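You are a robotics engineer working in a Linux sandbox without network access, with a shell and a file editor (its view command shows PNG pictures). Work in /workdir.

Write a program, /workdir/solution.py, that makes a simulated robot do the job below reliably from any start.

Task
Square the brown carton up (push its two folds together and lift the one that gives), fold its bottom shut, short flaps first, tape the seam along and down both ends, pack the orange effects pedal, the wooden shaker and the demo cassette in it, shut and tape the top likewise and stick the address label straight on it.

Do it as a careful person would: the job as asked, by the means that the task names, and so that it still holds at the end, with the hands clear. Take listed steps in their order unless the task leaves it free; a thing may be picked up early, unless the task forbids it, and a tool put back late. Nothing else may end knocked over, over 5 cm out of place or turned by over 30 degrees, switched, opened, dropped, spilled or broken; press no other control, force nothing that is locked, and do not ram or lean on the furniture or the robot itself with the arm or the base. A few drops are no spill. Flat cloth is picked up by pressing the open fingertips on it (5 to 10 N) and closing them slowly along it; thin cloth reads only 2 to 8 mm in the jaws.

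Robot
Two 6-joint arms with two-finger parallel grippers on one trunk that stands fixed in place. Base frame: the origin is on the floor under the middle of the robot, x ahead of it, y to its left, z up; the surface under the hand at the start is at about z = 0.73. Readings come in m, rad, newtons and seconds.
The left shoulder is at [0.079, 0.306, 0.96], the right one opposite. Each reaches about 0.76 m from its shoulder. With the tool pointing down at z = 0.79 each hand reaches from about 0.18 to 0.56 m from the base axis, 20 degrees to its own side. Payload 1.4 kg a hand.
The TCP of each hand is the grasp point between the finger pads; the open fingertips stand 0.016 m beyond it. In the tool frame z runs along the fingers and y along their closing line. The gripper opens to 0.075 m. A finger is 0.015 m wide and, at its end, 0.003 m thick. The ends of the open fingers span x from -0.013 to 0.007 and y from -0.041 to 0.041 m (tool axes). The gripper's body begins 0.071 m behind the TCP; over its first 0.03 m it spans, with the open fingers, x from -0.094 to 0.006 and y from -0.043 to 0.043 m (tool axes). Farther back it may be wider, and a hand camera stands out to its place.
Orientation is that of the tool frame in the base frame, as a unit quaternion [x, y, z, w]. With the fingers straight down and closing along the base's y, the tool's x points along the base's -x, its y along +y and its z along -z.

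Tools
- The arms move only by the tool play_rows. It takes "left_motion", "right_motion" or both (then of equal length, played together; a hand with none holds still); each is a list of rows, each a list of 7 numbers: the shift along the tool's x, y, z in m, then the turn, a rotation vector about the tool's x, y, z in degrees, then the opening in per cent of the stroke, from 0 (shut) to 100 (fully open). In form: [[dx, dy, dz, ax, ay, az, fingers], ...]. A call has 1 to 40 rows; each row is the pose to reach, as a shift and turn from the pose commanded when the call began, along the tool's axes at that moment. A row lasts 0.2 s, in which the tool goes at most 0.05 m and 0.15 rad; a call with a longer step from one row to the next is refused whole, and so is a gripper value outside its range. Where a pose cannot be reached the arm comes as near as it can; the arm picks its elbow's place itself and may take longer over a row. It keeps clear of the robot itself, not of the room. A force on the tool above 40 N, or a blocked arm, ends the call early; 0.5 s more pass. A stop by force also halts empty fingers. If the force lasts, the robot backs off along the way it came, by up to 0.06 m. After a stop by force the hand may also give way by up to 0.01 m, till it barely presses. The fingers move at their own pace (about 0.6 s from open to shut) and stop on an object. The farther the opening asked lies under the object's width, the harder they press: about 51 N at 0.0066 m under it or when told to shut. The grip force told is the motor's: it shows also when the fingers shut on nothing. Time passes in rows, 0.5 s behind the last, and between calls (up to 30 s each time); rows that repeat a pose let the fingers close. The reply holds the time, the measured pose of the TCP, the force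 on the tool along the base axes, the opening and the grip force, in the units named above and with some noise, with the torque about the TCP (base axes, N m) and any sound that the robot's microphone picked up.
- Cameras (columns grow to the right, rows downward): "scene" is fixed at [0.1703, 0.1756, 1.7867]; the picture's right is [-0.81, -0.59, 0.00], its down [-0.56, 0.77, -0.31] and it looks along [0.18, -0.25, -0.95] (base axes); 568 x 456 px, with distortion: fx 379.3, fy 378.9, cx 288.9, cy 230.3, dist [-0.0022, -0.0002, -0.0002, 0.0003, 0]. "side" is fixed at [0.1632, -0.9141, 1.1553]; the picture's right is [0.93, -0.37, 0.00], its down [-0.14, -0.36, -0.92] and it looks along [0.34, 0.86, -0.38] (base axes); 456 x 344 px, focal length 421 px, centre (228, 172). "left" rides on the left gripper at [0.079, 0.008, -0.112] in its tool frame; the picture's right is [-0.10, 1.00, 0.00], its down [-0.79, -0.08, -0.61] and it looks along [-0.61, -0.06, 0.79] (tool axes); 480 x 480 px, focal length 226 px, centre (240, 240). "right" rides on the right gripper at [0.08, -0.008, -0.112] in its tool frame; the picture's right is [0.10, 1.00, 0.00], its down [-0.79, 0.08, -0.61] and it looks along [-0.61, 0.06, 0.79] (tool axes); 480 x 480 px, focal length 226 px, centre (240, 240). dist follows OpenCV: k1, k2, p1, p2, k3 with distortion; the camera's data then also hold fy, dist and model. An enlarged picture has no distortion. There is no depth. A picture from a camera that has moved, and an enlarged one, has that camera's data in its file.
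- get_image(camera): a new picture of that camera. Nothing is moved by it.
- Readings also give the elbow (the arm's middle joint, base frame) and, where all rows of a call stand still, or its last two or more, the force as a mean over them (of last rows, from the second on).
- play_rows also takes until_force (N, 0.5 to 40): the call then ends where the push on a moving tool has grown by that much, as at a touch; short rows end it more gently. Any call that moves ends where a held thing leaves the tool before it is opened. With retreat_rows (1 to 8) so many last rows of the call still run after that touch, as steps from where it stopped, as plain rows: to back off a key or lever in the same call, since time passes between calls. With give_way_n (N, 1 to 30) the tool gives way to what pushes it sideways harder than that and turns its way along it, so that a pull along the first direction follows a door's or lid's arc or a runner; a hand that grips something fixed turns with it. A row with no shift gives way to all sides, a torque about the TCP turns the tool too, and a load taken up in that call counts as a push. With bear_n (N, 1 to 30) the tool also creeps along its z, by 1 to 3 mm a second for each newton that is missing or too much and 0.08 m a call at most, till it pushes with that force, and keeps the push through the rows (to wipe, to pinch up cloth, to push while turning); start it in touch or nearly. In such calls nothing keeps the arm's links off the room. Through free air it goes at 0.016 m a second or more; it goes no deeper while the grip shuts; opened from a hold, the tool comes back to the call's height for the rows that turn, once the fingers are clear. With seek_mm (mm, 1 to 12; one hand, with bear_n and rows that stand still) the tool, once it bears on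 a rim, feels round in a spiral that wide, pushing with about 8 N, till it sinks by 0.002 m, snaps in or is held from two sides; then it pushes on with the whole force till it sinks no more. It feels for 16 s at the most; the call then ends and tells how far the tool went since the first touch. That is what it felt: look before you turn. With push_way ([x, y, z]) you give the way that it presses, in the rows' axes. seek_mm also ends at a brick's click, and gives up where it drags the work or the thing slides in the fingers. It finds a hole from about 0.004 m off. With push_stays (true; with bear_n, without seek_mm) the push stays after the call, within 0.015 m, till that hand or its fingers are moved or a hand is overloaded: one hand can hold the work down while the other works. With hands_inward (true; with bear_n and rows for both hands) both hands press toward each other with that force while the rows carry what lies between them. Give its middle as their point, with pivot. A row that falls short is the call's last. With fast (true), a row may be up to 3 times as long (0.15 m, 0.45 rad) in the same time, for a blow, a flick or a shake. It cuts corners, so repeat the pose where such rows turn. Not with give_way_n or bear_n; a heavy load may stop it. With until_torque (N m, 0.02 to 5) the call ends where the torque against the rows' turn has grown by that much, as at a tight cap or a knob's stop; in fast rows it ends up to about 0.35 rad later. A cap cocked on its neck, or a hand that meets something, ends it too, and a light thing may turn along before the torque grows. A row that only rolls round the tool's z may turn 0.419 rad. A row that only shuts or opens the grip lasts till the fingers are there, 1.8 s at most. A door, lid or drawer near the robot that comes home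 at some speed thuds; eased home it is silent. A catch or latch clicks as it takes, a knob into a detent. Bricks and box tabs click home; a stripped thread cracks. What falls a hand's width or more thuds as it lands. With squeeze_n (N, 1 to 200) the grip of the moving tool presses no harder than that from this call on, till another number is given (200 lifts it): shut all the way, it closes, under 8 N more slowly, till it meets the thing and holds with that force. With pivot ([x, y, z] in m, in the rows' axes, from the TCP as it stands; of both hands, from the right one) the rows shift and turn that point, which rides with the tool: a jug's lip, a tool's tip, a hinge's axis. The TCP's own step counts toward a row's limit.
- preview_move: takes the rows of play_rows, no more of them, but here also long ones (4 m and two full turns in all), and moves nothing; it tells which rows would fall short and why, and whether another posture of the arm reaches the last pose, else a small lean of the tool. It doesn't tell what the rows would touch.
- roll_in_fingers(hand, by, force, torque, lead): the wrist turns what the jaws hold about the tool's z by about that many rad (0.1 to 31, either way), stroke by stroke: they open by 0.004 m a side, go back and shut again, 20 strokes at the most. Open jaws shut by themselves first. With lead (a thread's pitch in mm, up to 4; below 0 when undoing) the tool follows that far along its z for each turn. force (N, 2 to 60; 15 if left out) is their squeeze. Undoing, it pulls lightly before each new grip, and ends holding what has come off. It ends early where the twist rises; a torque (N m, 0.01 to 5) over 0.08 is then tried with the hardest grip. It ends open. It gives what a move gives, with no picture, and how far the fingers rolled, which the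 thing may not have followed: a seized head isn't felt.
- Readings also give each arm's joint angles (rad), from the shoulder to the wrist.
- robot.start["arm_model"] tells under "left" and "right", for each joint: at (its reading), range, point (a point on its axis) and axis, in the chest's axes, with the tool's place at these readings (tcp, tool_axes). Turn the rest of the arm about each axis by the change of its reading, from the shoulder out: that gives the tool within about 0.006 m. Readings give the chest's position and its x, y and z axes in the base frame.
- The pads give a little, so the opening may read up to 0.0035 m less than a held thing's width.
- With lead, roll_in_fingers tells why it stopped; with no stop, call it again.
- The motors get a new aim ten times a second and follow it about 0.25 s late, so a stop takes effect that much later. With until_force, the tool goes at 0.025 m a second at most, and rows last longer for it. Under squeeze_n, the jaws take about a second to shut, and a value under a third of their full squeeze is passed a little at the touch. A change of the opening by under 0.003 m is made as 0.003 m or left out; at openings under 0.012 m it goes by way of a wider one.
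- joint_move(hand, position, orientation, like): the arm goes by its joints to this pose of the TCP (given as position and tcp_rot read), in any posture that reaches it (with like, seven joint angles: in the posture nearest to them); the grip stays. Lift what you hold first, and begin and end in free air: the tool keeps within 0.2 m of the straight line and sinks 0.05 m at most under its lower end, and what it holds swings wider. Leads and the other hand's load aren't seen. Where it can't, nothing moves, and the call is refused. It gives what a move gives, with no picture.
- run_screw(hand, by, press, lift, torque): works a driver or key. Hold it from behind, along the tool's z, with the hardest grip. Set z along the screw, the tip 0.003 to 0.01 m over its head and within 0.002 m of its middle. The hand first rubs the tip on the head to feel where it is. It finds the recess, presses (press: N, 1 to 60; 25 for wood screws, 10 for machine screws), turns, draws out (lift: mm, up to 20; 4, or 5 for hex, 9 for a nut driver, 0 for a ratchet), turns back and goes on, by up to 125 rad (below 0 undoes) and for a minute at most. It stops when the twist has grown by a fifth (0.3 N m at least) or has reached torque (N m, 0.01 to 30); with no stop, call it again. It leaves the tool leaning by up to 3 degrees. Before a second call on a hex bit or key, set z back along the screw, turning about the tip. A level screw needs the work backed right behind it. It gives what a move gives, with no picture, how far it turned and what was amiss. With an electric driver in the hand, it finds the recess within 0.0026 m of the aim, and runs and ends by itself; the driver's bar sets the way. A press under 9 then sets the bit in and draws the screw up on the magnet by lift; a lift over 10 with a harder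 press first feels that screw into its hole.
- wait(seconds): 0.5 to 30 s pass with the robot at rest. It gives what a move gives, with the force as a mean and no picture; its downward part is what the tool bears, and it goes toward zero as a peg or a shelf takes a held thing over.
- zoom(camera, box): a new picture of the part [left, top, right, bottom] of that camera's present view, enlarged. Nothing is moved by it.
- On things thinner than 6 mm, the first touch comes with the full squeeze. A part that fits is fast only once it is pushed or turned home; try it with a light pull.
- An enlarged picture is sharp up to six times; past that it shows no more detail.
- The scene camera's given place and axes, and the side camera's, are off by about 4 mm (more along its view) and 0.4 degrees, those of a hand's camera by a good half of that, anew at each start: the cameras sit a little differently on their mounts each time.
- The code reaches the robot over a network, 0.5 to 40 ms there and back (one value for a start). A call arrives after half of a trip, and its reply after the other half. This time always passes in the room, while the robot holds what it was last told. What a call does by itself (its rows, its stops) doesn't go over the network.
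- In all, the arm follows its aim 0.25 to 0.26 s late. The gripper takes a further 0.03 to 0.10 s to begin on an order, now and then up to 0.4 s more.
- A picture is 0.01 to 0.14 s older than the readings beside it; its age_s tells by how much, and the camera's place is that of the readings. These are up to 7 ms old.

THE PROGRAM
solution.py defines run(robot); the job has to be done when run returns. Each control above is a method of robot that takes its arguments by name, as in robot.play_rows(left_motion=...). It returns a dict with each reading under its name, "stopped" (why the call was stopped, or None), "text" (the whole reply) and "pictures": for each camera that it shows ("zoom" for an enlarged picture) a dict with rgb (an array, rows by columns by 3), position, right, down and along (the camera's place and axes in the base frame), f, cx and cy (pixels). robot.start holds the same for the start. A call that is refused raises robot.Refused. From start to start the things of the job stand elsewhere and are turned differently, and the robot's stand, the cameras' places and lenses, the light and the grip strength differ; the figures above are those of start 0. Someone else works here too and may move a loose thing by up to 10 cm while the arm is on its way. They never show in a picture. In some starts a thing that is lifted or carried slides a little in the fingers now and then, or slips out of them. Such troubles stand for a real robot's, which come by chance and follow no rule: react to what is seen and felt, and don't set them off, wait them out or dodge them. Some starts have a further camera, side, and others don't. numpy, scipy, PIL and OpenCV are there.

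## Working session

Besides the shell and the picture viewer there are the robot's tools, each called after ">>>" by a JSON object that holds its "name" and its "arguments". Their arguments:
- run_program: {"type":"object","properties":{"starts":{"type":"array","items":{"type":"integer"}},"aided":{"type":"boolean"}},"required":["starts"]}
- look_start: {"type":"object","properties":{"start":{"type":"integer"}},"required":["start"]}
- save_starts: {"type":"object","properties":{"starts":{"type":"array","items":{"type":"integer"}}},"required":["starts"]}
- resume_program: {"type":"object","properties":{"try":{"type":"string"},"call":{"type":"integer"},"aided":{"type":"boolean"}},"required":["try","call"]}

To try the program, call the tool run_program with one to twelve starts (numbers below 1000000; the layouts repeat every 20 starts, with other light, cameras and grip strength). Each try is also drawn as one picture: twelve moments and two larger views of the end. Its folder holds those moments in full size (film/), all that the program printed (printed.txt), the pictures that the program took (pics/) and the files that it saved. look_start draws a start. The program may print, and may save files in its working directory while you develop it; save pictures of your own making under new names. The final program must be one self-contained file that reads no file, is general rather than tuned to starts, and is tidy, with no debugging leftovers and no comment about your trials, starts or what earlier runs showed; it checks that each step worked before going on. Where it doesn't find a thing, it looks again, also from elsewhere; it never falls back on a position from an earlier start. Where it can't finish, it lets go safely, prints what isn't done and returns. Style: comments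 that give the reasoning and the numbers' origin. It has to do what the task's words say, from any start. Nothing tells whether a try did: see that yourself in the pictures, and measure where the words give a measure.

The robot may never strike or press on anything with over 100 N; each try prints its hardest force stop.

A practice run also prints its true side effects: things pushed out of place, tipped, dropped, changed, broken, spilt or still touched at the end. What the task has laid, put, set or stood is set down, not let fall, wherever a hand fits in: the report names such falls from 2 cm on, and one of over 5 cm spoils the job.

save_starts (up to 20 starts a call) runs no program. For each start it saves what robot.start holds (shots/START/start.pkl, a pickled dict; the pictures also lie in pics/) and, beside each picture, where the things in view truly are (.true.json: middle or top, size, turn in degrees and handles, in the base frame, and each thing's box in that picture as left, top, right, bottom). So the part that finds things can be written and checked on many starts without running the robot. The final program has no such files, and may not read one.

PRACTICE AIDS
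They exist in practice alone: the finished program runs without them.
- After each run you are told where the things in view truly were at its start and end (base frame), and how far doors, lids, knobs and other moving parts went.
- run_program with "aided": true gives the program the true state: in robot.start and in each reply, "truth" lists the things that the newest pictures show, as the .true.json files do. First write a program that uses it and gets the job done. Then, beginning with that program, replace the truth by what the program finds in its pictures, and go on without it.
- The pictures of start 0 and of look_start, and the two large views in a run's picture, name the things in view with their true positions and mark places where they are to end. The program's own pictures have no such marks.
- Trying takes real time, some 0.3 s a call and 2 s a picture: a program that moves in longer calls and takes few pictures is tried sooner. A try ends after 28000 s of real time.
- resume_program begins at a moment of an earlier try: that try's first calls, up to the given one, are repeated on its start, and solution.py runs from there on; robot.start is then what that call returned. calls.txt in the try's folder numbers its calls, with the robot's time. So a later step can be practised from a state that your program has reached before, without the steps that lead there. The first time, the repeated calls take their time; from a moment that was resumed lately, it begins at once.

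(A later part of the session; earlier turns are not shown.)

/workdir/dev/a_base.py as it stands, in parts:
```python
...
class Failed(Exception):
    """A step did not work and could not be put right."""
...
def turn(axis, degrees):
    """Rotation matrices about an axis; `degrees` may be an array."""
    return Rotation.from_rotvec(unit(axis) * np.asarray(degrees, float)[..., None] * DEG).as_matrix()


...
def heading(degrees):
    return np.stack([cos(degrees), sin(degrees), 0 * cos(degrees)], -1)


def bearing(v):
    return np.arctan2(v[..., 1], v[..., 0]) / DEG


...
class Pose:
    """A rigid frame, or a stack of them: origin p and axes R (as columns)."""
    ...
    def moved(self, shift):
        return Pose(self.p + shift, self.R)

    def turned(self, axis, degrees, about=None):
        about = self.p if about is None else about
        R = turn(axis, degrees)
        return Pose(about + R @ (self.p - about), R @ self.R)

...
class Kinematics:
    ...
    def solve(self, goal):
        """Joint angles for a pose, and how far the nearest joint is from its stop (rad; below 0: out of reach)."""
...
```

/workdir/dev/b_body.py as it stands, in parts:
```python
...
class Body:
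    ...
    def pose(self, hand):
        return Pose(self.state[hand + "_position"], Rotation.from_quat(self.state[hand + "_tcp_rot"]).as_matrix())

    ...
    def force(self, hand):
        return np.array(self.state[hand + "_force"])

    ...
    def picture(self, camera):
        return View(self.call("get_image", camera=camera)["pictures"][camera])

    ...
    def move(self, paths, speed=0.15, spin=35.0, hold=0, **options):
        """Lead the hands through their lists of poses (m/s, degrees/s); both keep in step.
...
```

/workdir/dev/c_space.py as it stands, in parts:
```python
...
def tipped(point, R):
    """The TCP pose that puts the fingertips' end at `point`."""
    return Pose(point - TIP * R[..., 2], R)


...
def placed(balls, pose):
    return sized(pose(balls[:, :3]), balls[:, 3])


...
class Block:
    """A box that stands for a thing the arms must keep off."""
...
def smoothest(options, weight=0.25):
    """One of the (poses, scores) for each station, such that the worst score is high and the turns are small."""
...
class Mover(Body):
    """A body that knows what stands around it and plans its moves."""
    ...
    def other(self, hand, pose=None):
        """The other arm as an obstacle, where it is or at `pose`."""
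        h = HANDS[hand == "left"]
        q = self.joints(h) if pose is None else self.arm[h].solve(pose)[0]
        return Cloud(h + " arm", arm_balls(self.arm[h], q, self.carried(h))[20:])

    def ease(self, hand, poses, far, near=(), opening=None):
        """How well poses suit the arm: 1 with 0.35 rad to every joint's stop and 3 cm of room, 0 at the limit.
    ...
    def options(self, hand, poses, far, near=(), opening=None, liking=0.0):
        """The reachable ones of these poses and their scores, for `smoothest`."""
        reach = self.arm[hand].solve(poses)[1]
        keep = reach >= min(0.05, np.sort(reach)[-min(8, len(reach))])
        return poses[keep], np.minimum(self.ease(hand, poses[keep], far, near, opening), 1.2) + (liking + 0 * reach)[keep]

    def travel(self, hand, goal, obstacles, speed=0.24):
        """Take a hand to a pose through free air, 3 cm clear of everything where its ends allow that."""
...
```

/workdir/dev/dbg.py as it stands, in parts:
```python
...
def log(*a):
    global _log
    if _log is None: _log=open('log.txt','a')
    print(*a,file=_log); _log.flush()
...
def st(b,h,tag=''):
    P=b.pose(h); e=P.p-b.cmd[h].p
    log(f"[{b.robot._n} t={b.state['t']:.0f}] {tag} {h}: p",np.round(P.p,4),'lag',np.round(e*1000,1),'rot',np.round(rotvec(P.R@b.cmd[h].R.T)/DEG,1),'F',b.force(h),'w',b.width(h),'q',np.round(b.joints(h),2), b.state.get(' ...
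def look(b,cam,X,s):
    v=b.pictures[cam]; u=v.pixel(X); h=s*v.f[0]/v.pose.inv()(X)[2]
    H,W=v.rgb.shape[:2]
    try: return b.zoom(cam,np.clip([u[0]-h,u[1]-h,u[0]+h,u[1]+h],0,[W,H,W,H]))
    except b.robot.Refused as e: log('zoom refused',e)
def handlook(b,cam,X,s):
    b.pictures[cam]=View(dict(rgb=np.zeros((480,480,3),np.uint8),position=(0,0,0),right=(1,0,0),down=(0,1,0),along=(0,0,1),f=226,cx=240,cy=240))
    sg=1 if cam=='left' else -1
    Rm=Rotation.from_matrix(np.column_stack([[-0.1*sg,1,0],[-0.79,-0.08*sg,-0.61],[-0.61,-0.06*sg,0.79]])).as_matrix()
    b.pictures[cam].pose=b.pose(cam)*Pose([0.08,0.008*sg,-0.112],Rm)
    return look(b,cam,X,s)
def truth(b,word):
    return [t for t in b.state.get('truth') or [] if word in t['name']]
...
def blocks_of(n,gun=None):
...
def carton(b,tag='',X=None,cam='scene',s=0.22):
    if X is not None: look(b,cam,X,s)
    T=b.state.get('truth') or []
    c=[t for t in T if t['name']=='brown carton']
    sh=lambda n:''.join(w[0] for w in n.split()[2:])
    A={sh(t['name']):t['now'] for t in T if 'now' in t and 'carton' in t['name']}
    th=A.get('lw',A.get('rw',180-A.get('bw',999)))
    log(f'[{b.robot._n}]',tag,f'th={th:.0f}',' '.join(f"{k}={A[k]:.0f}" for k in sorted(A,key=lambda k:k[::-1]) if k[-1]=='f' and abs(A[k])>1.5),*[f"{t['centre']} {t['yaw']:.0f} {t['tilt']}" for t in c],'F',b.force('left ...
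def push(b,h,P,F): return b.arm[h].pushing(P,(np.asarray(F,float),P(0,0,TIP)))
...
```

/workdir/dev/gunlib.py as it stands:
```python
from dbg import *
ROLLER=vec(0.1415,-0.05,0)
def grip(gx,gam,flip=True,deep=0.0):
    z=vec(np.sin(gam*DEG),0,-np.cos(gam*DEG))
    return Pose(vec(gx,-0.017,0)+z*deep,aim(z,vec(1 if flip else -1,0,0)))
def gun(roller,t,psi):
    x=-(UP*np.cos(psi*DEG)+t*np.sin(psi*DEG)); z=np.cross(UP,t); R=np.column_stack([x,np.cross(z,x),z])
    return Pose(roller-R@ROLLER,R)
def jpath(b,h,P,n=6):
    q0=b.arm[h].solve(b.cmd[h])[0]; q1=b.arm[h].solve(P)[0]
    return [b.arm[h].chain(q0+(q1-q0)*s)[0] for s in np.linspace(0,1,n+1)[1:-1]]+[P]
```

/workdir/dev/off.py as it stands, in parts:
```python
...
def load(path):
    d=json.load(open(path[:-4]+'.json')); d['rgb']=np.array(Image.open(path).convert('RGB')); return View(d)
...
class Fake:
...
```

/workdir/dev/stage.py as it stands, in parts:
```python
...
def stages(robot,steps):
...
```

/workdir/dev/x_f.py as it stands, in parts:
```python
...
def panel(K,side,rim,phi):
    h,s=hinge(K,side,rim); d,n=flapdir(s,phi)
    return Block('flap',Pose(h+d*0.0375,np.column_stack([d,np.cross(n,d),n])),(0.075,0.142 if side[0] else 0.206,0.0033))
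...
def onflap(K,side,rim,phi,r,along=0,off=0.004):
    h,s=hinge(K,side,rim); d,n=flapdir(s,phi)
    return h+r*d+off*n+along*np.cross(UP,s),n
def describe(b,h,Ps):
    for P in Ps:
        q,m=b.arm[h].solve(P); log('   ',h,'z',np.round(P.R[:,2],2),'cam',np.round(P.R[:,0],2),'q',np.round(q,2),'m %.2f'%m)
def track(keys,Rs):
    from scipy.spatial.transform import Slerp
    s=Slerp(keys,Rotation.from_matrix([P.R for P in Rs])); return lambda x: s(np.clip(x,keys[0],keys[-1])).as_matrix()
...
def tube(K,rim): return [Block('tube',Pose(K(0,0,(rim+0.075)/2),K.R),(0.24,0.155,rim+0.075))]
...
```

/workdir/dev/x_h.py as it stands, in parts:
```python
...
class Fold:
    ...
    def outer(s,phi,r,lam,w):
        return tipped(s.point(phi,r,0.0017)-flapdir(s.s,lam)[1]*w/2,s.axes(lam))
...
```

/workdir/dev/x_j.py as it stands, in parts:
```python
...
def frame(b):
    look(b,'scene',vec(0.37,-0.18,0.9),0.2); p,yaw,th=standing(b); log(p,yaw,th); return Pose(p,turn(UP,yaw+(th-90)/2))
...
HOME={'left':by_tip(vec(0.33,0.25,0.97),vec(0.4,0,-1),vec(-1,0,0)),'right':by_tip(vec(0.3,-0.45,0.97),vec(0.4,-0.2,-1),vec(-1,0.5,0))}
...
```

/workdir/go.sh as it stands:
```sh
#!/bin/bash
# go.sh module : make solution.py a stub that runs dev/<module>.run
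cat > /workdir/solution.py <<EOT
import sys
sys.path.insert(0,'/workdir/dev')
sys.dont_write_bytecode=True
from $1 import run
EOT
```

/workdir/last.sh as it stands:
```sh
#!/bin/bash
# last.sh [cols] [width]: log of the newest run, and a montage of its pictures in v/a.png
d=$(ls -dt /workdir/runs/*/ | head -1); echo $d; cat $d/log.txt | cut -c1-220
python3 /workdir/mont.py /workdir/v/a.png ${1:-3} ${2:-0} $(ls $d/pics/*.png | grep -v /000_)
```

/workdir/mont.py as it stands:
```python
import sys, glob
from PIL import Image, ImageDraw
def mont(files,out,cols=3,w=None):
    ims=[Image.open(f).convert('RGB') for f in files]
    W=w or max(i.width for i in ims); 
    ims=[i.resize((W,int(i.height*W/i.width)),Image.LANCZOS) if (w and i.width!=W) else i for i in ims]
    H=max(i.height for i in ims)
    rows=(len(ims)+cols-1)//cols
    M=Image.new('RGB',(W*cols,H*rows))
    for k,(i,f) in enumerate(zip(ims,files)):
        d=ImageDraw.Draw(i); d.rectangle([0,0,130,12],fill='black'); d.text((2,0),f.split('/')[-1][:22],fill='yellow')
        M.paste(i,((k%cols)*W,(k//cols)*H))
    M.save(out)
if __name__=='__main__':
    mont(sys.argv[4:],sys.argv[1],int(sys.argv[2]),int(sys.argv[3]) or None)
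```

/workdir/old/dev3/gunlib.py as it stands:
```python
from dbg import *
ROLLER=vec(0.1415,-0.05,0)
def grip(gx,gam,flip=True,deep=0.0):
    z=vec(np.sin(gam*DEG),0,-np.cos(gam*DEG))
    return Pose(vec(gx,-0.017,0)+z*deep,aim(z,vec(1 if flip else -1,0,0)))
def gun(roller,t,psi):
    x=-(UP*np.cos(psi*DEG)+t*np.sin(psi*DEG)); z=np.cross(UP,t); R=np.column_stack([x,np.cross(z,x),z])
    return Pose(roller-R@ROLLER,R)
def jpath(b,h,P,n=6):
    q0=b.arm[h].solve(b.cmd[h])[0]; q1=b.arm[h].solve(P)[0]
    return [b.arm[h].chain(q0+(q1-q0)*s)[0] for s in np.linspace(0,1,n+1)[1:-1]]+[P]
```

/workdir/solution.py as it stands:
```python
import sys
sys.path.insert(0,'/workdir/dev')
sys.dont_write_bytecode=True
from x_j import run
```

```bash
cd /workdir; ./last.sh 5 330 | grep -v ' cam '
```

```text
/workdir/runs/042_start9/
resume /workdir/ck/133.00_1.4487_1.2743.pkl 133.00_1.4485_1.2745
[ 0.3758 -0.1785  0.73  ] -96.0 87.4
[(np.float64(1.2), 'right', 0), (np.float64(1.15), 'right', 0.05), (np.float64(1.12), 'right', -0.05), (np.float64(-0.72), 'left', 0.05), (np.float64(-0.85), 'left', 0), (np.float64(-1.14), 'left', -0.05)]
[6] phi 0 th=87 lbf=102 rbf=83 [0.3, -0.167, 0.856] -96 90 F [-0.3 -0.2 -0.6] [-0.8 -1.   0. ]
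[8] phi 14 th=88 bbf=10 lbf=91 rbf=84 btf=-2 [0.293, -0.167, 0.856] -97 90 F [0.4 0.  1. ] [ 1.5 -0.9 10. ]
[10] phi 28 th=88 bbf=12 lbf=91 rbf=84 btf=-3 [0.287, -0.166, 0.856] -96 90 F [1.  0.2 0.2] [ 3.  -0.6  7.6]
[12] phi 55 th=90 bbf=27 lbf=91 rbf=84 [0.288, -0.167, 0.856] -97 90 F [-0.4  0.1 -0.2] [ 1.5 -1.3 12.4]
[14] phi 75 th=89 bbf=46 lbf=90 rbf=87 btf=-2 [0.266, -0.176, 0.856] -95 90 F [ 0.6 -0.6 -1.1] [1.7 1.8 6.9]
[16] phi 95 th=89 bbf=49 lbf=90 rbf=88 btf=-3 [0.262, -0.176, 0.856] -95 90 F [ 0.3 -0.3  0.5] [1.1 0.5 7.1]
[18] hard th=89 bbf=50 lbf=90 rbf=88 btf=-3 [0.262, -0.176, 0.856] -95 90 F [-0.9 -0.6  0.1] [ 0.6  1.4 14.1]
[20] held th=89 bbf=50 lbf=90 rbf=88 btf=-3 [0.262, -0.176, 0.856] -95 90 F [ 0.   0.2 -0.1] [ 0.5  1.2 14.8]
[22] free th=89 bbf=26 lbf=90 rbf=86 [0.248, -0.174, 0.856] -96 90 F [-0.1 -0.2 -0.5] [-0.8 -0.3 -0.2]
MARK long1 call 156 t=174
[ 0.3241 -0.1839  0.73  ] -96.0 88.6
[(np.float64(0.53), 'left', -0.05), (np.float64(0.53), 'right', 0), (np.float64(0.51), 'right', -0.05), (np.float64(0.48), 'right', 0.05), (np.float64(0.39), 'left', 0), (np.float64(0.28), 'left', 0.05)]
[29] phi 0 th=89 bbf=26 fbf=2 lbf=90 rbf=86 [0.252, -0.175, 0.856] -96 90 F [-1.5  1.3  2.1] [ 0.2 -0.2  1.3]
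[31] phi 14 th=89 bbf=26 fbf=19 lbf=90 rbf=86 btf=5 ftf=-3 [0.257, -0.176, 0.856] -96 90 F [-2.4  1.   8.7] [ 0.1 -0.8  0.5]
[33] phi 28 th=89 bbf=26 fbf=37 lbf=90 rbf=86 btf=4 ftf=-3 [0.256, -0.176, 0.856] -96 90 F [-2.3  1.9  5.7] [ 0.4  0.4 -0.2]
[35] phi 55 th=89 bbf=25 fbf=36 lbf=90 rbf=85 [0.308, -0.174, 0.856] -107 90 F [-2.1  0.5  4. ] [-0.1  0.7 -0.1]
[37] phi 75 th=89 bbf=25 fbf=20 lbf=90 rbf=85 [0.31, -0.165, 0.856] -109 90 F [ 0.  -0.6  0.3] [0.2 0.4 0.3]
[39] phi 95 th=89 bbf=25 fbf=20 lbf=90 rbf=85 [0.311, -0.165, 0.856] -109 90 F [-0.2  0.  -0.5] [ 0.3 -0.4  0.8]
[41] hard th=89 bbf=25 fbf=20 lbf=90 rbf=85 [0.311, -0.165, 0.856] -109 90 F [ 0.   0.1 -0.1] [ 0.5  0.9 -0.3]
[43] held th=89 bbf=25 fbf=20 lbf=90 rbf=85 [0.311, -0.165, 0.856] -109 90 F [ 0.7 -0.4 -0.1] [ 0.8 -1.  -0.1]
[45] free th=89 bbf=25 fbf=20 lbf=90 rbf=85 [0.311, -0.165, 0.856] -109 90 F [-0.9  1.2 -0.8] [0.5 0.3 0.3]
MARK long2 call 179 t=218
```

```bash
cd /workdir
cat > dev/x_l.py <<'EOF'
from x_j import *
PHIS=(0,30,60,90)
def rad(phi): return np.interp(phi,[0,60,90],[0.058,0.056,0.048])
def plan_pair(b,K,rim):
    box=Block('box',Pose(K(0,0,rim/2),K.R),(0.216,0.156,rim)); c=[]
    for sg in (1,-1):
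        sides={'left':sg*Y,'right':-sg*Y}
        def plan(h,other=None):
            o=[]
            for k,phi in enumerate(PHIS):
                far=B+([b.other(h,other[k])] if other else [])
                o.append(b.options(h,tipped(onflap(K,sides[h],rim,phi,rad(phi))[0],GRID),far,[box]+[panel(K,y,rim,phi) for y in (Y,-Y)],0,liking=0.15*(GRID[:,1,2]*(1 if h=='right' else -1))))
            return smoothest(o)
        L_,sl=plan('left'); R_,sr=plan('right',L_); L_,sl=plan('left',R_)
        c.append((min(sl,sr),sides,{'left':L_,'right':R_})); log(sg,round(sl,2),round(sr,2))
    c.sort(key=lambda x:-x[0])
    for h in HANDS: describe(b,h,c[0][2][h])
    return c[0][1],{h:track(PHIS,c[0][2][h]) for h in HANDS}
def pair(b,S):
    K=frame(b); rim=0.178; sides,Rof=plan_pair(b,K,rim); Mx=K(0,0,0.2)
    def at(h,phi,F=0,off=0.004):
        p,n=onflap(K,sides[h],rim,phi,rad(phi),off=off); return push(b,h,tipped(p,Rof[h](phi)),-F*n)
    b.move({h:[0] for h in HANDS})
    for h in ('right','left'): b.travel(h,at(h,0,0,0.035),B+tube(K,rim))
    b.move({h:[at(h,0,0,0.012)] for h in HANDS},hold=1)
    F=1
    for phi in (0,12,25,40,55,70,82,92,95):
        b.move({h:at(h,phi,F) for h in HANDS},speed=0.06,hold=2); carton(b,f'phi {phi} F {F:.1f}',Mx,'side',0.16)
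        F=np.clip(np.mean([b.force(h)@onflap(K,sides[h],rim,phi,0)[1] for h in HANDS])+1,6,16)
    b.move({h:[at(h,x,0) for x in (75,55,35)]+[at(h,35,0,0.03)] for h in HANDS},speed=0.06); carton(b,'free',Mx,'side',0.16)
    for h in HANDS: b.travel(h,HOME[h],B+tube(K,rim))
STEPS=[square,over,stand3,short1,short2,pair]
def run(robot): stages(robot,STEPS)
if __name__=='__main__':
    from off import Fake
    b=Mover(Fake(9)); import x_f; log=x_f.log=print; b.grip={h:0 for h in HANDS}
    K=Pose((0.376,-0.175,0.73),turn(UP,-96))
    plan_pair(b,K,0.178)
EOF
cd dev; time python3 x_l.py; cd ..; ./go.sh x_l
```

```text
1 0.29 1.05
-1 1.05 0.62
    left z [ 0.69 -0.33 -0.64] cam [0.68 0.59 0.43] q [ 1.39  0.59  1.44  0.5   2.24 -1.45] m 0.61
    left z [ 0.53 -0.37 -0.77] cam [0.79 0.56 0.27] q [ 1.27  0.61  1.31  0.63  1.97 -1.47] m 0.59
    left z [ 0.53 -0.37 -0.77] cam [0.79 0.56 0.27] q [ 1.23  0.66  1.32  0.57  1.95 -1.51] m 0.55
    left z [ 0.43 -0.25 -0.87] cam [0.81 0.53 0.25] q [ 1.21  0.81  1.06  0.85  1.89 -1.48] m 0.52
    right z [ 0.    0.77 -0.64] cam [-0.5  -0.56 -0.66] q [ 0.02  0.63  1.13  1.36  0.7  -1.02] m 0.18
    right z [ 0.17  0.75 -0.64] cam [-0.42 -0.53 -0.73] q [ 0.04  0.3   1.64  0.9   0.74 -0.87] m 0.64
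    right z [ 0.17  0.75 -0.64] cam [-0.42 -0.53 -0.73] q [ 0.05  0.23  1.81  0.79  0.74 -0.86] m 0.71
    right z [ 0.17  0.75 -0.64] cam [-0.42 -0.53 -0.73] q [ 0.05  0.25  1.9   0.68  0.74 -0.86] m 0.71
real	0m3.366s
user	0m3.660s
sys	0m0.513s
```

>>> {"name": "resume_program", "arguments": {"try": "041_start9", "call": 133, "aided": true}}

```text
start 9: the program ran to its end; ended at 172 s after 28 calls; force stops 0; side effects: none; picture: runs/043_start9/film.png
truly, at the start (base frame, m): brown carton middle [0.375, -0.185, 0.732], turned -90.0 degrees; orange effects pedal middle [0.564, -0.095, 0.749], turned -102.0 degrees; brown carton inside top [0.33, -0.185, 0.808], turned -90.0 degrees; wooden shaker middle [0.364, 0.108, 0.748], turned -13.0 degrees; demo cassette middle [0.565, -0.26, 0.765], turned -88.0 degrees; address label middle [0.5, 0.055, 0.805], turned -90.0 degrees; woofer middle [0.315, 0.365, 0.759], turned -90.0 degrees; brass thumb nut middle [0.295, 0.463, 0.737], turned -90.0 degrees; brass thumb nut middle [0.35, 0.463, 0.737], turned -90.0 degrees; woofer ring middle [0.315, 0.245, 0.735], turned -90.0 degrees; plywood frame middle [0.49, 0.385, 0.742], turned 0.0 degrees; brown carton left bottom flap middle [0.29, -0.155, 0.738], turned to 0.0 degrees (shut 90.0, open 0.0); brown carton front bottom flap middle [0.286, -0.185, 0.732], turned to 0.0 degrees (shut 90.0, open 0.0); brown carton left wall middle [0.375, -0.155, 0.738], turned to 2.0 degrees (shut 90.0, open 0.0); brown carton back bottom flap middle [0.286, -0.335, 0.741], turned to 0.0 degrees (shut 90.0, open 0.0); brown carton back wall middle [0.375, -0.335, 0.741], turned to 178.0 degrees (shut 90.0, open 0.0)
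truly, at the end (base frame, m): brown carton middle [0.3, -0.154, 0.856], turned -104.0 degrees; orange effects pedal middle [0.565, -0.095, 0.749], turned -102.0 degrees; brown carton inside top [0.374, -0.173, 0.901], turned -104.0 degrees; wooden shaker middle [0.364, 0.108, 0.748], turned -13.0 degrees; demo cassette middle [0.565, -0.26, 0.765], turned -88.0 degrees; address label middle [0.5, 0.055, 0.805], turned -90.0 degrees; brown carton right wall middle [0.349, -0.277, 0.856], turned to 89.7 degrees (shut 90.0, open 0.0); brown carton right bottom flap middle [0.358, -0.24, 0.905], turned to 87.1 degrees (shut 90.0, open 0.0); woofer ring middle [0.315, 0.245, 0.735], turned -90.0 degrees; brown carton right top flap middle [0.348, -0.277, 0.772], turned to 0.1 degrees (shut 90.0, open 0.0); brown carton front bottom flap middle [0.328, -0.162, 0.932], turned to 50.3 degrees (shut 90.0, open 0.0); brown carton back bottom flap middle [0.421, -0.185, 0.932], turned to 49.0 degrees (shut 90.0, open 0.0); red tape gun middle [0.424, -0.571, 0.759], turned 10.0 degrees; grey baffle middle [0.49, 0.238, 0.741], turned 0.0 degrees; brown carton back wall middle [0.449, -0.192, 0.856], turned to 90.3 degrees (shut 90.0, open 0.0); plywood frame middle [0.49, 0.385, 0.742], turned 0.0 degrees
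truly, parts that move: brown carton left bottom flap turns from 90 (shut) to 0 (open) degrees: 0 at the start, 0 to 102.2 on the way, 90.5 at the end; brown carton front bottom flap turns from 90 (shut) to 0 (open) degrees: 0 at the start, 0 to 90.3 on the way, 50.3 at the end; brown carton left wall turns from 90 (shut) to 0 (open) degrees: 2 at the start, 2 to 89.7 on the way, 89.7 at the end; brown carton back bottom flap turns from 90 (shut) to 0 (open) degrees: 0 at the start, -1.3 to 90.3 on the way, 49 at the end; brown carton back wall turns from 90 (shut) to 0 (open) degrees: 178 at the start, 90.3 to 178 on the way, 90.3 at the end; brown carton right bottom flap turns from 90 (shut) to 0 (open) degrees: 83.4 at the start, 83.4 to 90 on the way, 87.1 at the end; brown carton left top flap turns from 90 (shut) to 0 (open) degrees: 0.4 at the start, 0.4 to 0.4 on the way, 0.4 at the end; brown carton right wall turns from 90 (shut) to 0 (open) degrees: 87.4 at the start, 87.4 to 89.7 on the way, 89.7 at the end
```

```bash
cd /workdir; ./last.sh 4 400 | grep -v ' cam '
```

```text
/workdir/runs/043_start9/
resume /workdir/ck/133.00_1.4487_1.2743.pkl 133.00_1.4485_1.2745
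[ 0.3758 -0.1785  0.73  ] -96.0 87.4
1 0.27 1.07
-1 1.03 0.55
[8] phi 0 F 1.0 th=88 bbf=3 fbf=2 lbf=91 rbf=83 [0.297, -0.163, 0.856] -98 90 F [-1.9  0.4  0.1] [2.3 0.5 0.6]
[10] phi 12 F 6.0 th=88 bbf=13 fbf=15 lbf=90 rbf=84 [0.3, -0.154, 0.856] -103 90 F [-5.5  2.1  0.7] [ 6.  -0.4  0.9]
[12] phi 25 F 6.9 th=89 bbf=20 fbf=27 lbf=90 rbf=84 [0.3, -0.154, 0.856] -104 90 F [-5.6  1.8  1.9] [ 6.9 -0.2  2.3]
[14] phi 40 F 7.6 th=90 bbf=43 fbf=44 lbf=90 rbf=87 [0.3, -0.154, 0.856] -104 90 F [-4.8  0.   3. ] [ 5.  -1.   3.8]
[16] phi 55 F 7.0 th=90 bbf=60 fbf=56 lbf=90 rbf=88 [0.3, -0.154, 0.856] -104 90 F [-2.7 -0.4  4.2] [ 3.8 -0.9  5.3]
[18] phi 70 F 6.8 th=90 bbf=74 fbf=75 lbf=90 rbf=89 [0.3, -0.154, 0.856] -104 90 F [-1.3 -0.7  5.4] [1.7 0.  4.6]
[20] phi 82 F 6.2 th=90 bbf=82 fbf=89 lbf=90 rbf=90 [0.299, -0.154, 0.856] -104 90 F [ 0.2 -1.   5.2] [ 1.7 -0.6  5.3]
[22] phi 92 F 6.3 th=90 bbf=88 fbf=90 lbf=90 rbf=90 [0.299, -0.154, 0.856] -104 90 F [-0.7 -0.9  7.3] [-0.4 -0.2  6.1]
[24] phi 95 F 7.7 th=90 bbf=90 fbf=90 lbf=90 rbf=90 [0.299, -0.154, 0.856] -104 90 F [-0.6  0.   9.8] [ 0.1 -0.5  8.7]
[26] free th=90 bbf=49 fbf=50 lbf=90 rbf=87 [0.3, -0.154, 0.856] -104 90 F [ 1.2 -0.8  0.4] [-2.3  0.1 -0.7]
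MARK pair call 161 t=172
```

```bash
cd /workdir
cat dev/x_tape.py; grep -l gunlook runs/*/solution.py; ls runs/029_start9/pics | grep png | head -30
```

```text
from gunlib import *
def run(robot):
    b=Body(robot); h='right'
    C=Pose([0.375,-0.185,0.73],turn(UP,-90)); u,v,_=C.R.T
    G0=Pose([0.424,-0.571,0.759],turn(UP,10)); B=blocks_of(9)
    g=grip(-0.055,25,deep=0.006)
    P=G0*g
    for a in range(0,40,2):
        Q=P.turned(UP,a)
        if b.arm[h].solve(Q)[1]>0.04: break
    log('turn',a,rate(b,h,Q,B,0.075),rate(b,h,Q.moved(0.15*UP),B))
    t=heading(118); S=C(0.2,0.09,0.012+0.012)
    at=lambda s,z,psi: gun(S+t*s+UP*z,t,psi)*g
    for k in [(0,0.08,20),(0,0,20),(0.1,0,20),(0.1,0.05,20),(0.1,0.05,-50)]: log(k,np.round(rate(b,h,at(*k),B),3))
    L=lambda z: by_tip(C(-0.07,0.0,z),u*0.6-UP,-v)
    log(rate(b,'left',L(0.01),B))
    if not hasattr(robot,'joint_move'): return
    b.jump(h,Q.moved(0.1*UP)); b.move({h:[Q,0]},speed=0.08,hold=5); st(b,h,'grasp'); b.picture(h)
    for z in (0.02,0.05,0.1,0.14,0.17):
        if b.move({h:Q.moved(z*UP)},speed=0.06,hold=2): return
    st(b,h,'lift')
    b.jump('left',L(0.08)); b.move({'left':[0,L(0.02)]}); zl=land(b,'left',L,0.008); b.move({'left':push(b,'left',L(zl),-12*UP)})
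    b.move({h:jpath(b,h,at(0,0.10,20))},hold=3); st(b,h,'above')
    def see(tag,s=0.05,cams=('side',)):
        X=(b.pose(h)*g.inv())(ROLLER)
        for c in cams: look(b,c,X,0.11)
        log(b.robot._n,tag,'roller',np.round(X,4),'F',b.force(h),'T',b.state[h+'_ft_torque'],'w',b.width(h),[(t['centre'],t['yaw'],t['tilt']) for t in truth(b,'gun')])
    see('above')
    for z in (0.03,0.01,0.0,-0.01):
        b.move({h:at(0,z,20)},speed=0.05,hold=3); see(f'down {z}')
    for s in (0.03,0.06,0.09,0.12):
        b.move({h:at(s,-0.01,20)},speed=0.04,hold=3); see(f'roll {s}')
    b.move({h:at(0.14,0.05,20)},speed=0.04,hold=3); see('lift',cams=('side','scene'))
    for psi in (0,-20,-40,-55):
        b.move({h:at(0.17,0.04,psi)},speed=0.04,hold=3); see(f'tilt {psi}')
    b.move({h:at(0.19,0.1,-55)},speed=0.04,hold=3); see(f'away',cams=('side','scene'))
    log([t for t in b.state['truth'] if 'tape' in t['name']])
if __name__=='__main__':
    from off import Fake
    import dbg; dbg.log=log=print; run(Fake(9))
runs/004_start0/solution.py
runs/004_start4/solution.py
runs/004_start7/solution.py
runs/005_start4/solution.py
019_zoom.png
021_zoom.png
023_zoom.png
026_zoom.png
028_zoom.png
030_zoom.png
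033_zoom.png
035_zoom.png
038_zoom.png
040_zoom.png
043_zoom.png
045_zoom.png
048_zoom.png
050_zoom.png
053_zoom.png
054_zoom.png
```

```bash
cd /workdir; cat > dev/t2.py <<'EOF'
from off import *
from gunlib import *
b=Mover(Fake(9)); h='right'
for hd in (76,90,105,120):
  for gam in (0,12,25):
    g=grip(-0.055,gam,deep=0.006); t=heading(hd); c=vec(0.374,-0.173,0.911)
    keys=[(-0.122,-0.05,0),(-0.12,0.012,0),(-0.05,0.012,15),(0.05,0.012,30),(0.11,0.012,50),(0.122,-0.05,55),(0.122,-0.05,30),(0.14,-0.05,0)]
    print(hd,gam,np.round([b.arm[h].solve(gun(c+t*s+UP*z,t,psi)*g)[1] for s,z,psi in keys],2))
EOF
cd dev; python3 t2.py; ls ../runs/005_start4/pics | grep png; cat x_gunlook.py | head -20
```

```text
76 0 [0.24 0.49 0.53 0.29 0.2  0.19 0.23 0.32]
76 12 [0.44 0.69 0.53 0.26 0.1  0.04 0.22 0.41]
76 25 [ 0.67  0.86  0.62  0.26 -0.7  -0.74  0.16  0.58]
90 0 [0.28 0.52 0.57 0.48 0.33 0.31 0.39 0.55]
90 12 [0.49 0.74 0.8  0.42 0.21 0.18 0.34 0.61]
90 25 [ 0.72  0.98  0.9   0.46 -0.32 -0.33  0.41  0.75]
105 0 [0.39 0.61 0.55 0.67 0.47 0.44 0.57 0.45]
105 12 [0.6  0.84 0.77 0.64 0.33 0.29 0.5  0.66]
105 25 [0.84 1.07 1.02 0.61 0.29 0.24 0.51 0.9 ]
120 0 [0.57 0.68 0.57 0.53 0.62 0.42 0.44 0.34]
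120 12 [0.74 0.74 0.78 0.75 0.46 0.4  0.66 0.54]
120 25 [0.85 0.86 1.02 0.83 0.37 0.3  0.64 0.78]
000_left.png
000_right.png
000_scene.png
000_side.png
001_zoom.png
002_zoom.png
003_zoom.png
005_right.png
007_right.png
010_right.png
011_zoom.png
012_zoom.png
from dbg import *
def run(robot):
    b=Body(robot)
    G=Pose([0.442,-0.421,0.759],turn(UP,16))
    H=np.array([0.357,-0.463,0.759])
    look(b,'scene',G(0.125,0,0),0.05)
    look(b,'scene',G(0,0,0),0.17); log(truth(b,'gun'))
    look(b,'side',G(0.125,0,0),0.05)
    R=aim(-UP,-heading(16))
    g=Pose(H+0.03*heading(16),R)
    b.jump('right',g.moved(0.1*UP)); st(b,'right')
    b.picture('right')
    b.move({'right':[g,0]},speed=0.08,hold=4); st(b,'right','grasp')
    b.picture('right')
    b.move({'right':g.moved(0.15*UP)},speed=0.08,hold=3); st(b,'right','lift')
    b.picture('right')
    look(b,'side',G(0,0,0.15),0.2); log(truth(b,'gun'))
    look(b,'scene',G(0,0,0.15),0.2); log(truth(b,'gun'))
```

```bash
cd /workdir; cat > dev/x_m.py <<'EOF'
from x_l import *
from gunlib import *
G0=Pose([0.424,-0.571,0.759],turn(UP,10)); B0=blocks_of(9)
GUNBALLS=np.array([(0.036+0.027*cos(a),0.009+0.027*sin(a),0,0.034) for a in range(0,360,45)]+[(x,-0.017,0,0.018) for x in np.arange(-0.14,-0.02,0.02)]+[(x,y,z,0.014) for x,y in ((0.1415,-0.05),(0.12,-0.03),(0.1,-0.03)) for z in (-0.016,0,0.016)])
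def boxblock(K,rim,extra=0.05): return [Block('tube',Pose(K(0,0,(rim+extra)/2),K.R),(0.216,0.156,rim+extra))]
def spin(b,S):
    """turn the carton by two fingers on the long walls"""
    K=frame(b); rim=0.178; goal=-65; now=bearing(K.R[:,0]); tr={}
    for h,sx,sy in (('left',-1,1),('right',1,-1)):
        Ks=[K.turned(UP,a) for a in np.linspace(0,goal-now,3)]
        o=[b.options(h,tipped(k(sx*0.07,sy*0.082,0.09),GRID),B,boxblock(k,rim),0) for k in Ks]
        Ps,sc=smoothest(o); log(h,sc); tr[h]=Ps
    for h,sy in (('left',1),('right',-1)): b.travel(h,tr[h][0].moved(sy*0.025*K.R[:,1]),B+boxblock(K,rim))
    b.move(tr,speed=0.05,hold=2); b.move({h:b.cmd[h].moved(sy*0.025*Ks[2].R[:,1]) for h,sy in (('left',1),('right',-1))})
    for h in HANDS: b.travel(h,HOME[h],B+boxblock(Ks[2],rim))
    S.K=frame(b)
def getgun(b,S):
    h='right'; S.g=g=grip(-0.055,15,deep=0.006); P=G0*g; K=S.K
    for a in range(0,40,2):
        Q=P.turned(UP,a)
        if b.arm[h].solve(Q)[1]>0.04: break
    log('turn',a)
    b.move({h:[100]}); b.travel(h,Q.moved(0.07*UP),B+boxblock(K,0.178)); handlook(b,h,G0(0.11,-0.03,0),0.07)
    b.move({h:[Q,0]},speed=0.08,hold=5); st(b,h,'grasp')
    for z in (0.02,0.05,0.1):
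        if b.move({h:Q.moved(z*UP)},speed=0.06,hold=2): raise Failed('lost')
    b.load[h]=placed(GUNBALLS,g.inv()); t=-K.R[:,0]
    b.travel(h,gun(K(0.16,0,0.2),t,0)*g,B0+boxblock(K,0.178),speed=0.12); st(b,h,'there')
    X=(b.pose(h)*g.inv())(ROLLER); look(b,'side',X,0.06); look(b,'side',X+0.08*UP,0.22); log(truth(b,'gun')); b.picture(h)
STEPS=[square,over,stand3,short1,short2,pair,spin,getgun]
def run(robot): stages(robot,STEPS)
EOF
./go.sh x_m
```

```text
(no output)
```

>>> {"name": "resume_program", "arguments": {"try": "043_start9", "call": 161, "aided": true}}

```text
start 9: the program crashed; ended at 172 s after 1 calls; force stops 0; side effects: none; picture: runs/044_start9/film.png
truly, at the start (base frame, m): brown carton middle [0.375, -0.185, 0.732], turned -90.0 degrees; orange effects pedal middle [0.564, -0.095, 0.749], turned -102.0 degrees; brown carton inside top [0.33, -0.185, 0.808], turned -90.0 degrees; wooden shaker middle [0.364, 0.108, 0.748], turned -13.0 degrees; demo cassette middle [0.565, -0.26, 0.765], turned -88.0 degrees; address label middle [0.5, 0.055, 0.805], turned -90.0 degrees; woofer middle [0.315, 0.365, 0.759], turned -90.0 degrees; brass thumb nut middle [0.295, 0.463, 0.737], turned -90.0 degrees; brass thumb nut middle [0.35, 0.463, 0.737], turned -90.0 degrees; woofer ring middle [0.315, 0.245, 0.735], turned -90.0 degrees; plywood frame middle [0.49, 0.385, 0.742], turned 0.0 degrees; brown carton left bottom flap middle [0.29, -0.155, 0.738], turned to 0.0 degrees (shut 90.0, open 0.0); brown carton front bottom flap middle [0.286, -0.185, 0.732], turned to 0.0 degrees (shut 90.0, open 0.0); brown carton left wall middle [0.375, -0.155, 0.738], turned to 2.0 degrees (shut 90.0, open 0.0); brown carton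 back bottom flap middle [0.286, -0.335, 0.741], turned to 0.0 degrees (shut 90.0, open 0.0); brown carton back wall middle [0.375, -0.335, 0.741], turned to 178.0 degrees (shut 90.0, open 0.0)
truly, at the end (base frame, m): brown carton middle [0.3, -0.154, 0.856], turned -104.0 degrees; orange effects pedal middle [0.565, -0.095, 0.749], turned -102.0 degrees; brown carton inside top [0.374, -0.173, 0.901], turned -104.0 degrees; wooden shaker middle [0.364, 0.108, 0.748], turned -13.0 degrees; demo cassette middle [0.565, -0.26, 0.765], turned -88.0 degrees; address label middle [0.5, 0.055, 0.805], turned -90.0 degrees; brown carton right wall middle [0.349, -0.277, 0.856], turned to 89.7 degrees (shut 90.0, open 0.0); brown carton right bottom flap middle [0.358, -0.24, 0.905], turned to 87.1 degrees (shut 90.0, open 0.0); woofer ring middle [0.315, 0.245, 0.735], turned -90.0 degrees; brown carton right top flap middle [0.348, -0.277, 0.772], turned to 0.1 degrees (shut 90.0, open 0.0); brown carton front bottom flap middle [0.328, -0.162, 0.932], turned to 50.3 degrees (shut 90.0, open 0.0); brown carton back bottom flap middle [0.421, -0.185, 0.932], turned to 49.0 degrees (shut 90.0, open 0.0); red tape gun middle [0.424, -0.571, 0.759], turned 10.0 degrees; grey baffle middle [0.49, 0.238, 0.741], turned 0.0 degrees; brown carton back wall middle [0.449, -0.192, 0.856], turned to 90.3 degrees (shut 90.0, open 0.0); plywood frame middle [0.49, 0.385, 0.742], turned 0.0 degrees
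truly, parts that move: brown carton left bottom flap turns from 90 (shut) to 0 (open) degrees: 0 at the start, 0 to 102.2 on the way, 90.5 at the end; brown carton front bottom flap turns from 90 (shut) to 0 (open) degrees: 0 at the start, 0 to 90.3 on the way, 50.3 at the end; brown carton left wall turns from 90 (shut) to 0 (open) degrees: 2 at the start, 2 to 89.7 on the way, 89.7 at the end; brown carton back bottom flap turns from 90 (shut) to 0 (open) degrees: 0 at the start, -1.3 to 90.3 on the way, 49 at the end; brown carton back wall turns from 90 (shut) to 0 (open) degrees: 178 at the start, 90.3 to 178 on the way, 90.3 at the end; brown carton right bottom flap turns from 90 (shut) to 0 (open) degrees: 83.4 at the start, 83.4 to 90 on the way, 87.1 at the end; brown carton left top flap turns from 90 (shut) to 0 (open) degrees: 0.4 at the start, 0.4 to 0.4 on the way, 0.4 at the end; brown carton right wall turns from 90 (shut) to 0 (open) degrees: 87.4 at the start, 87.4 to 89.7 on the way, 89.7 at the end
Traceback (most recent call last):
  File "/workdir/dev/x_m.py", line 31, in run
    def run(robot): stages(robot,STEPS)
                    ~~~~~~^^^^^^^^^^^^^
  File "/workdir/dev/stage.py", line 20, in stages
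    s(b,S)
    ~^^^^^
  File "/workdir/dev/x_m.py", line 13, in spin
    for h,sy in (('left',1),('right',-1)): b.travel(h,tr[h][0].moved(sy*0.025*K.R[:,1]),B+boxblock(K,rim))
                                           ~~~~~~~~^^^^^^^^^^^^^^^^^^^^^^^^^^^^^^^^^^^^^^^^^^^^^^^^^^^^^^^
  File "/workdir/dev/c_space.py", line 205, in travel
    raise Failed(f"the {hand} arm does not reach its goal")
a_base.Failed: the left arm does not reach its goal
```

```bash
cd /workdir; ./last.sh 3 520 | grep -v ' cam '
```

```text
/workdir/runs/044_start9/
resume /workdir/ck/171.70_1.5587_0.8314.pkl 171.70_1.5587_0.8313
[ 0.3743 -0.1729  0.73  ] -104.0 89.7
left -0.5903925392982364
right 0.5577531090417067
```

```bash
cd /workdir; python3 - <<'EOF'
s=open('dev/x_m.py').read()
a=s.index('def spin('); e=s.index('def getgun(')
s=s[:a]+'''def spin(b,S):
    K=frame(b); rim=0.178; goal=-65; now=bearing(K.R[:,0]); h='right'
    f=Fold(K,Y,rim,1,0,0); best=max([(min(b.ease(h,(P:=Fold(K,Y,rim,fl,fw,0).outer(49,0.056,49,0.003)).turned(UP,a,K.p),B,[panel(K.turned(UP,a),-Y,rim,50)],0.02) for a in (0,goal-now)),fl,fw) for fl in (1,-1) for fw in (-30,-15,0,15,30)]); log(best)
    P=Fold(K,Y,rim,*best[1:],0).outer(49,0.056,49,0.003)
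    b.move({h:[pc(0.022)]}); b.travel(h,P.moved(-0.05*P.R[:,2]),B+boxblock(K,rim)); b.move({h:[P,0]},speed=0.06,hold=3)
    Ps=[P.turned(UP,a,K.p) for a in np.linspace(0,goal-now,4)]
    b.move({h:Ps},speed=0.06,spin=20,hold=2); b.move({h:[30,30,30,Ps[-1].moved(-0.05*Ps[-1].R[:,2])]},speed=0.06)
    b.travel(h,HOME[h],B+boxblock(K.turned(UP,goal-now),rim))
    S.K=frame(b)
'''+s[e:]
open('dev/x_m.py','w').write(s)
s=open('dev/stage.py').read()
s=s.replace("        s(b,S)\n","        try: s(b,S)\n        except Exception:\n            import traceback; log(traceback.format_exc()[-700:]); return\n")
open('dev/stage.py','w').write(s)
EOF
```

```text
(no output)
```

>>> {"name": "resume_program", "arguments": {"try": "043_start9", "call": 161, "aided": true}}

```text
start 9: the program ran to its end; ended at 213 s after 21 calls; force stops 0; side effects: pk gun is still touched; picture: runs/045_start9/film.png
truly, at the start (base frame, m): brown carton middle [0.375, -0.185, 0.732], turned -90.0 degrees; orange effects pedal middle [0.564, -0.095, 0.749], turned -102.0 degrees; brown carton inside top [0.33, -0.185, 0.808], turned -90.0 degrees; wooden shaker middle [0.364, 0.108, 0.748], turned -13.0 degrees; demo cassette middle [0.565, -0.26, 0.765], turned -88.0 degrees; address label middle [0.5, 0.055, 0.805], turned -90.0 degrees; woofer middle [0.315, 0.365, 0.759], turned -90.0 degrees; brass thumb nut middle [0.295, 0.463, 0.737], turned -90.0 degrees; brass thumb nut middle [0.35, 0.463, 0.737], turned -90.0 degrees; woofer ring middle [0.315, 0.245, 0.735], turned -90.0 degrees; plywood frame middle [0.49, 0.385, 0.742], turned 0.0 degrees; brown carton left bottom flap middle [0.29, -0.155, 0.738], turned to 0.0 degrees (shut 90.0, open 0.0);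 brown carton front bottom flap middle [0.286, -0.185, 0.732], turned to 0.0 degrees (shut 90.0, open 0.0); brown carton left wall middle [0.375, -0.155, 0.738], turned to 2.0 degrees (shut 90.0, open 0.0); brown carton back bottom flap middle [0.286, -0.335, 0.741], turned to 0.0 degrees (shut 90.0, open 0.0); brown carton back wall middle [0.375, -0.335, 0.741], turned to 178.0 degrees (shut 90.0, open 0.0)
truly, at the end (base frame, m): brown carton middle [0.298, -0.208, 0.856], turned -66.0 degrees; orange effects pedal middle [0.565, -0.095, 0.749], turned -102.0 degrees; brown carton inside top [0.368, -0.176, 0.901], turned -66.0 degrees; wooden shaker middle [0.364, 0.108, 0.748], turned -13.0 degrees; demo cassette middle [0.565, -0.26, 0.765], turned -88.0 degrees; address label middle [0.5, 0.055, 0.805], turned -90.0 degrees; red tape gun middle [0.442, -0.368, 1.05], turned 128.0 degrees; brown carton right bottom flap middle [0.397, -0.239, 0.905], turned to 87.2 degrees (shut 90.0, open 0.0); woofer ring middle [0.315, 0.245, 0.735], turned -90.0 degrees; woofer middle [0.315, 0.365, 0.759], turned -90.0 degrees; brown carton right wall middle [0.412, -0.274, 0.856], turned to 89.5 degrees (shut 90.0, open 0.0); brown carton front bottom flap middle [0.325, -0.196, 0.932], turned to 50.3 degrees (shut 90.0, open 0.0); brown carton back bottom flap middle [0.412, -0.158, 0.932], turned to 49.0 degrees (shut 90.0, open 0.0); grey baffle middle [0.49, 0.238, 0.741], turned 0.0 degrees; brown carton back wall middle [0.439, -0.146, 0.856], turned to 90.5 degrees (shut 90.0, open 0.0); plywood frame middle [0.49, 0.385, 0.742], turned 0.0 degrees
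truly, parts that move: brown carton left bottom flap turns from 90 (shut) to 0 (open) degrees: 0 at the start, 0 to 90.5 on the way, 90.4 at the end; brown carton front bottom flap turns from 90 (shut) to 0 (open) degrees: 0 at the start, 0 to 50.3 on the way, 50.3 at the end; brown carton left wall turns from 90 (shut) to 0 (open) degrees: 2 at the start, 2 to 89.7 on the way, 89.5 at the end; brown carton back bottom flap turns from 90 (shut) to 0 (open) degrees: 0 at the start, 0 to 49.7 on the way, 49 at the end; brown carton back wall turns from 90 (shut) to 0 (open) degrees: 178 at the start, 90.3 to 178 on the way, 90.5 at the end; brown carton right wall turns from 90 (shut) to 0 (open) degrees: 89.7 at the start, 89.5 to 89.7 on the way, 89.5 at the end; brown carton right bottom flap turns from 90 (shut) to 0 (open) degrees: 87.1 at the start, 87.1 to 87.3 on the way, 87.2 at the end; brown carton right top flap turns from 90 (shut) to 0 (open) degrees: 0.1 at the start, 0.1 to 0.1 on the way, 0.1 at the end
```

```bash
cd /workdir; ./last.sh 3 520 | grep -v ' cam '
```

```text
/workdir/runs/045_start9/
resume /workdir/ck/171.70_1.5587_0.8314.pkl 171.70_1.5587_0.8313
[ 0.3743 -0.1729  0.73  ] -104.0 89.7
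(np.float64(-0.1836367936986411), -1, 30)
[ 0.3683 -0.1774  0.73  ] -66.0 89.5
MARK spin call 170 t=192
turn 2
[14 t=201] grasp right: p [ 0.3773 -0.5968  0.7529] lag [ 3.   0.2 -0.3] rot [-0.2 -0.3  0.4] F [ 0.8 -0.1  1. ] w 0.0218 q [-0.93  0.76  1.82  0.44  1.33  2.  ] 
[18 t=212] there right: p [ 0.4447 -0.3538  1.0993] lag [ -6.7  -2.1 -25.6] rot [ 2.4  5.7 -1.5] F [ 1.7 -0.9 -3.4] w 0.0218 q [-0.42 -0.22  1.98  0.29  0.8  -0.26] 
[{'name': 'red tape gun', 'centre': [0.441, -0.369, 1.05], 'size': [0.307, 0.125, 0.058], 'yaw': 129.0, 'tilt': 89, 'foot_top_z': [0.892, 1.209], 'handles': [[0.439, -0.359, 1.145]]}]
MARK getgun call 182 t=213
```

```bash
cd /workdir; python3 mont.py v/a.png 2 700 $(ls runs/045_start9/pics/*.png | tail -4)
```

```text
(no output)
```

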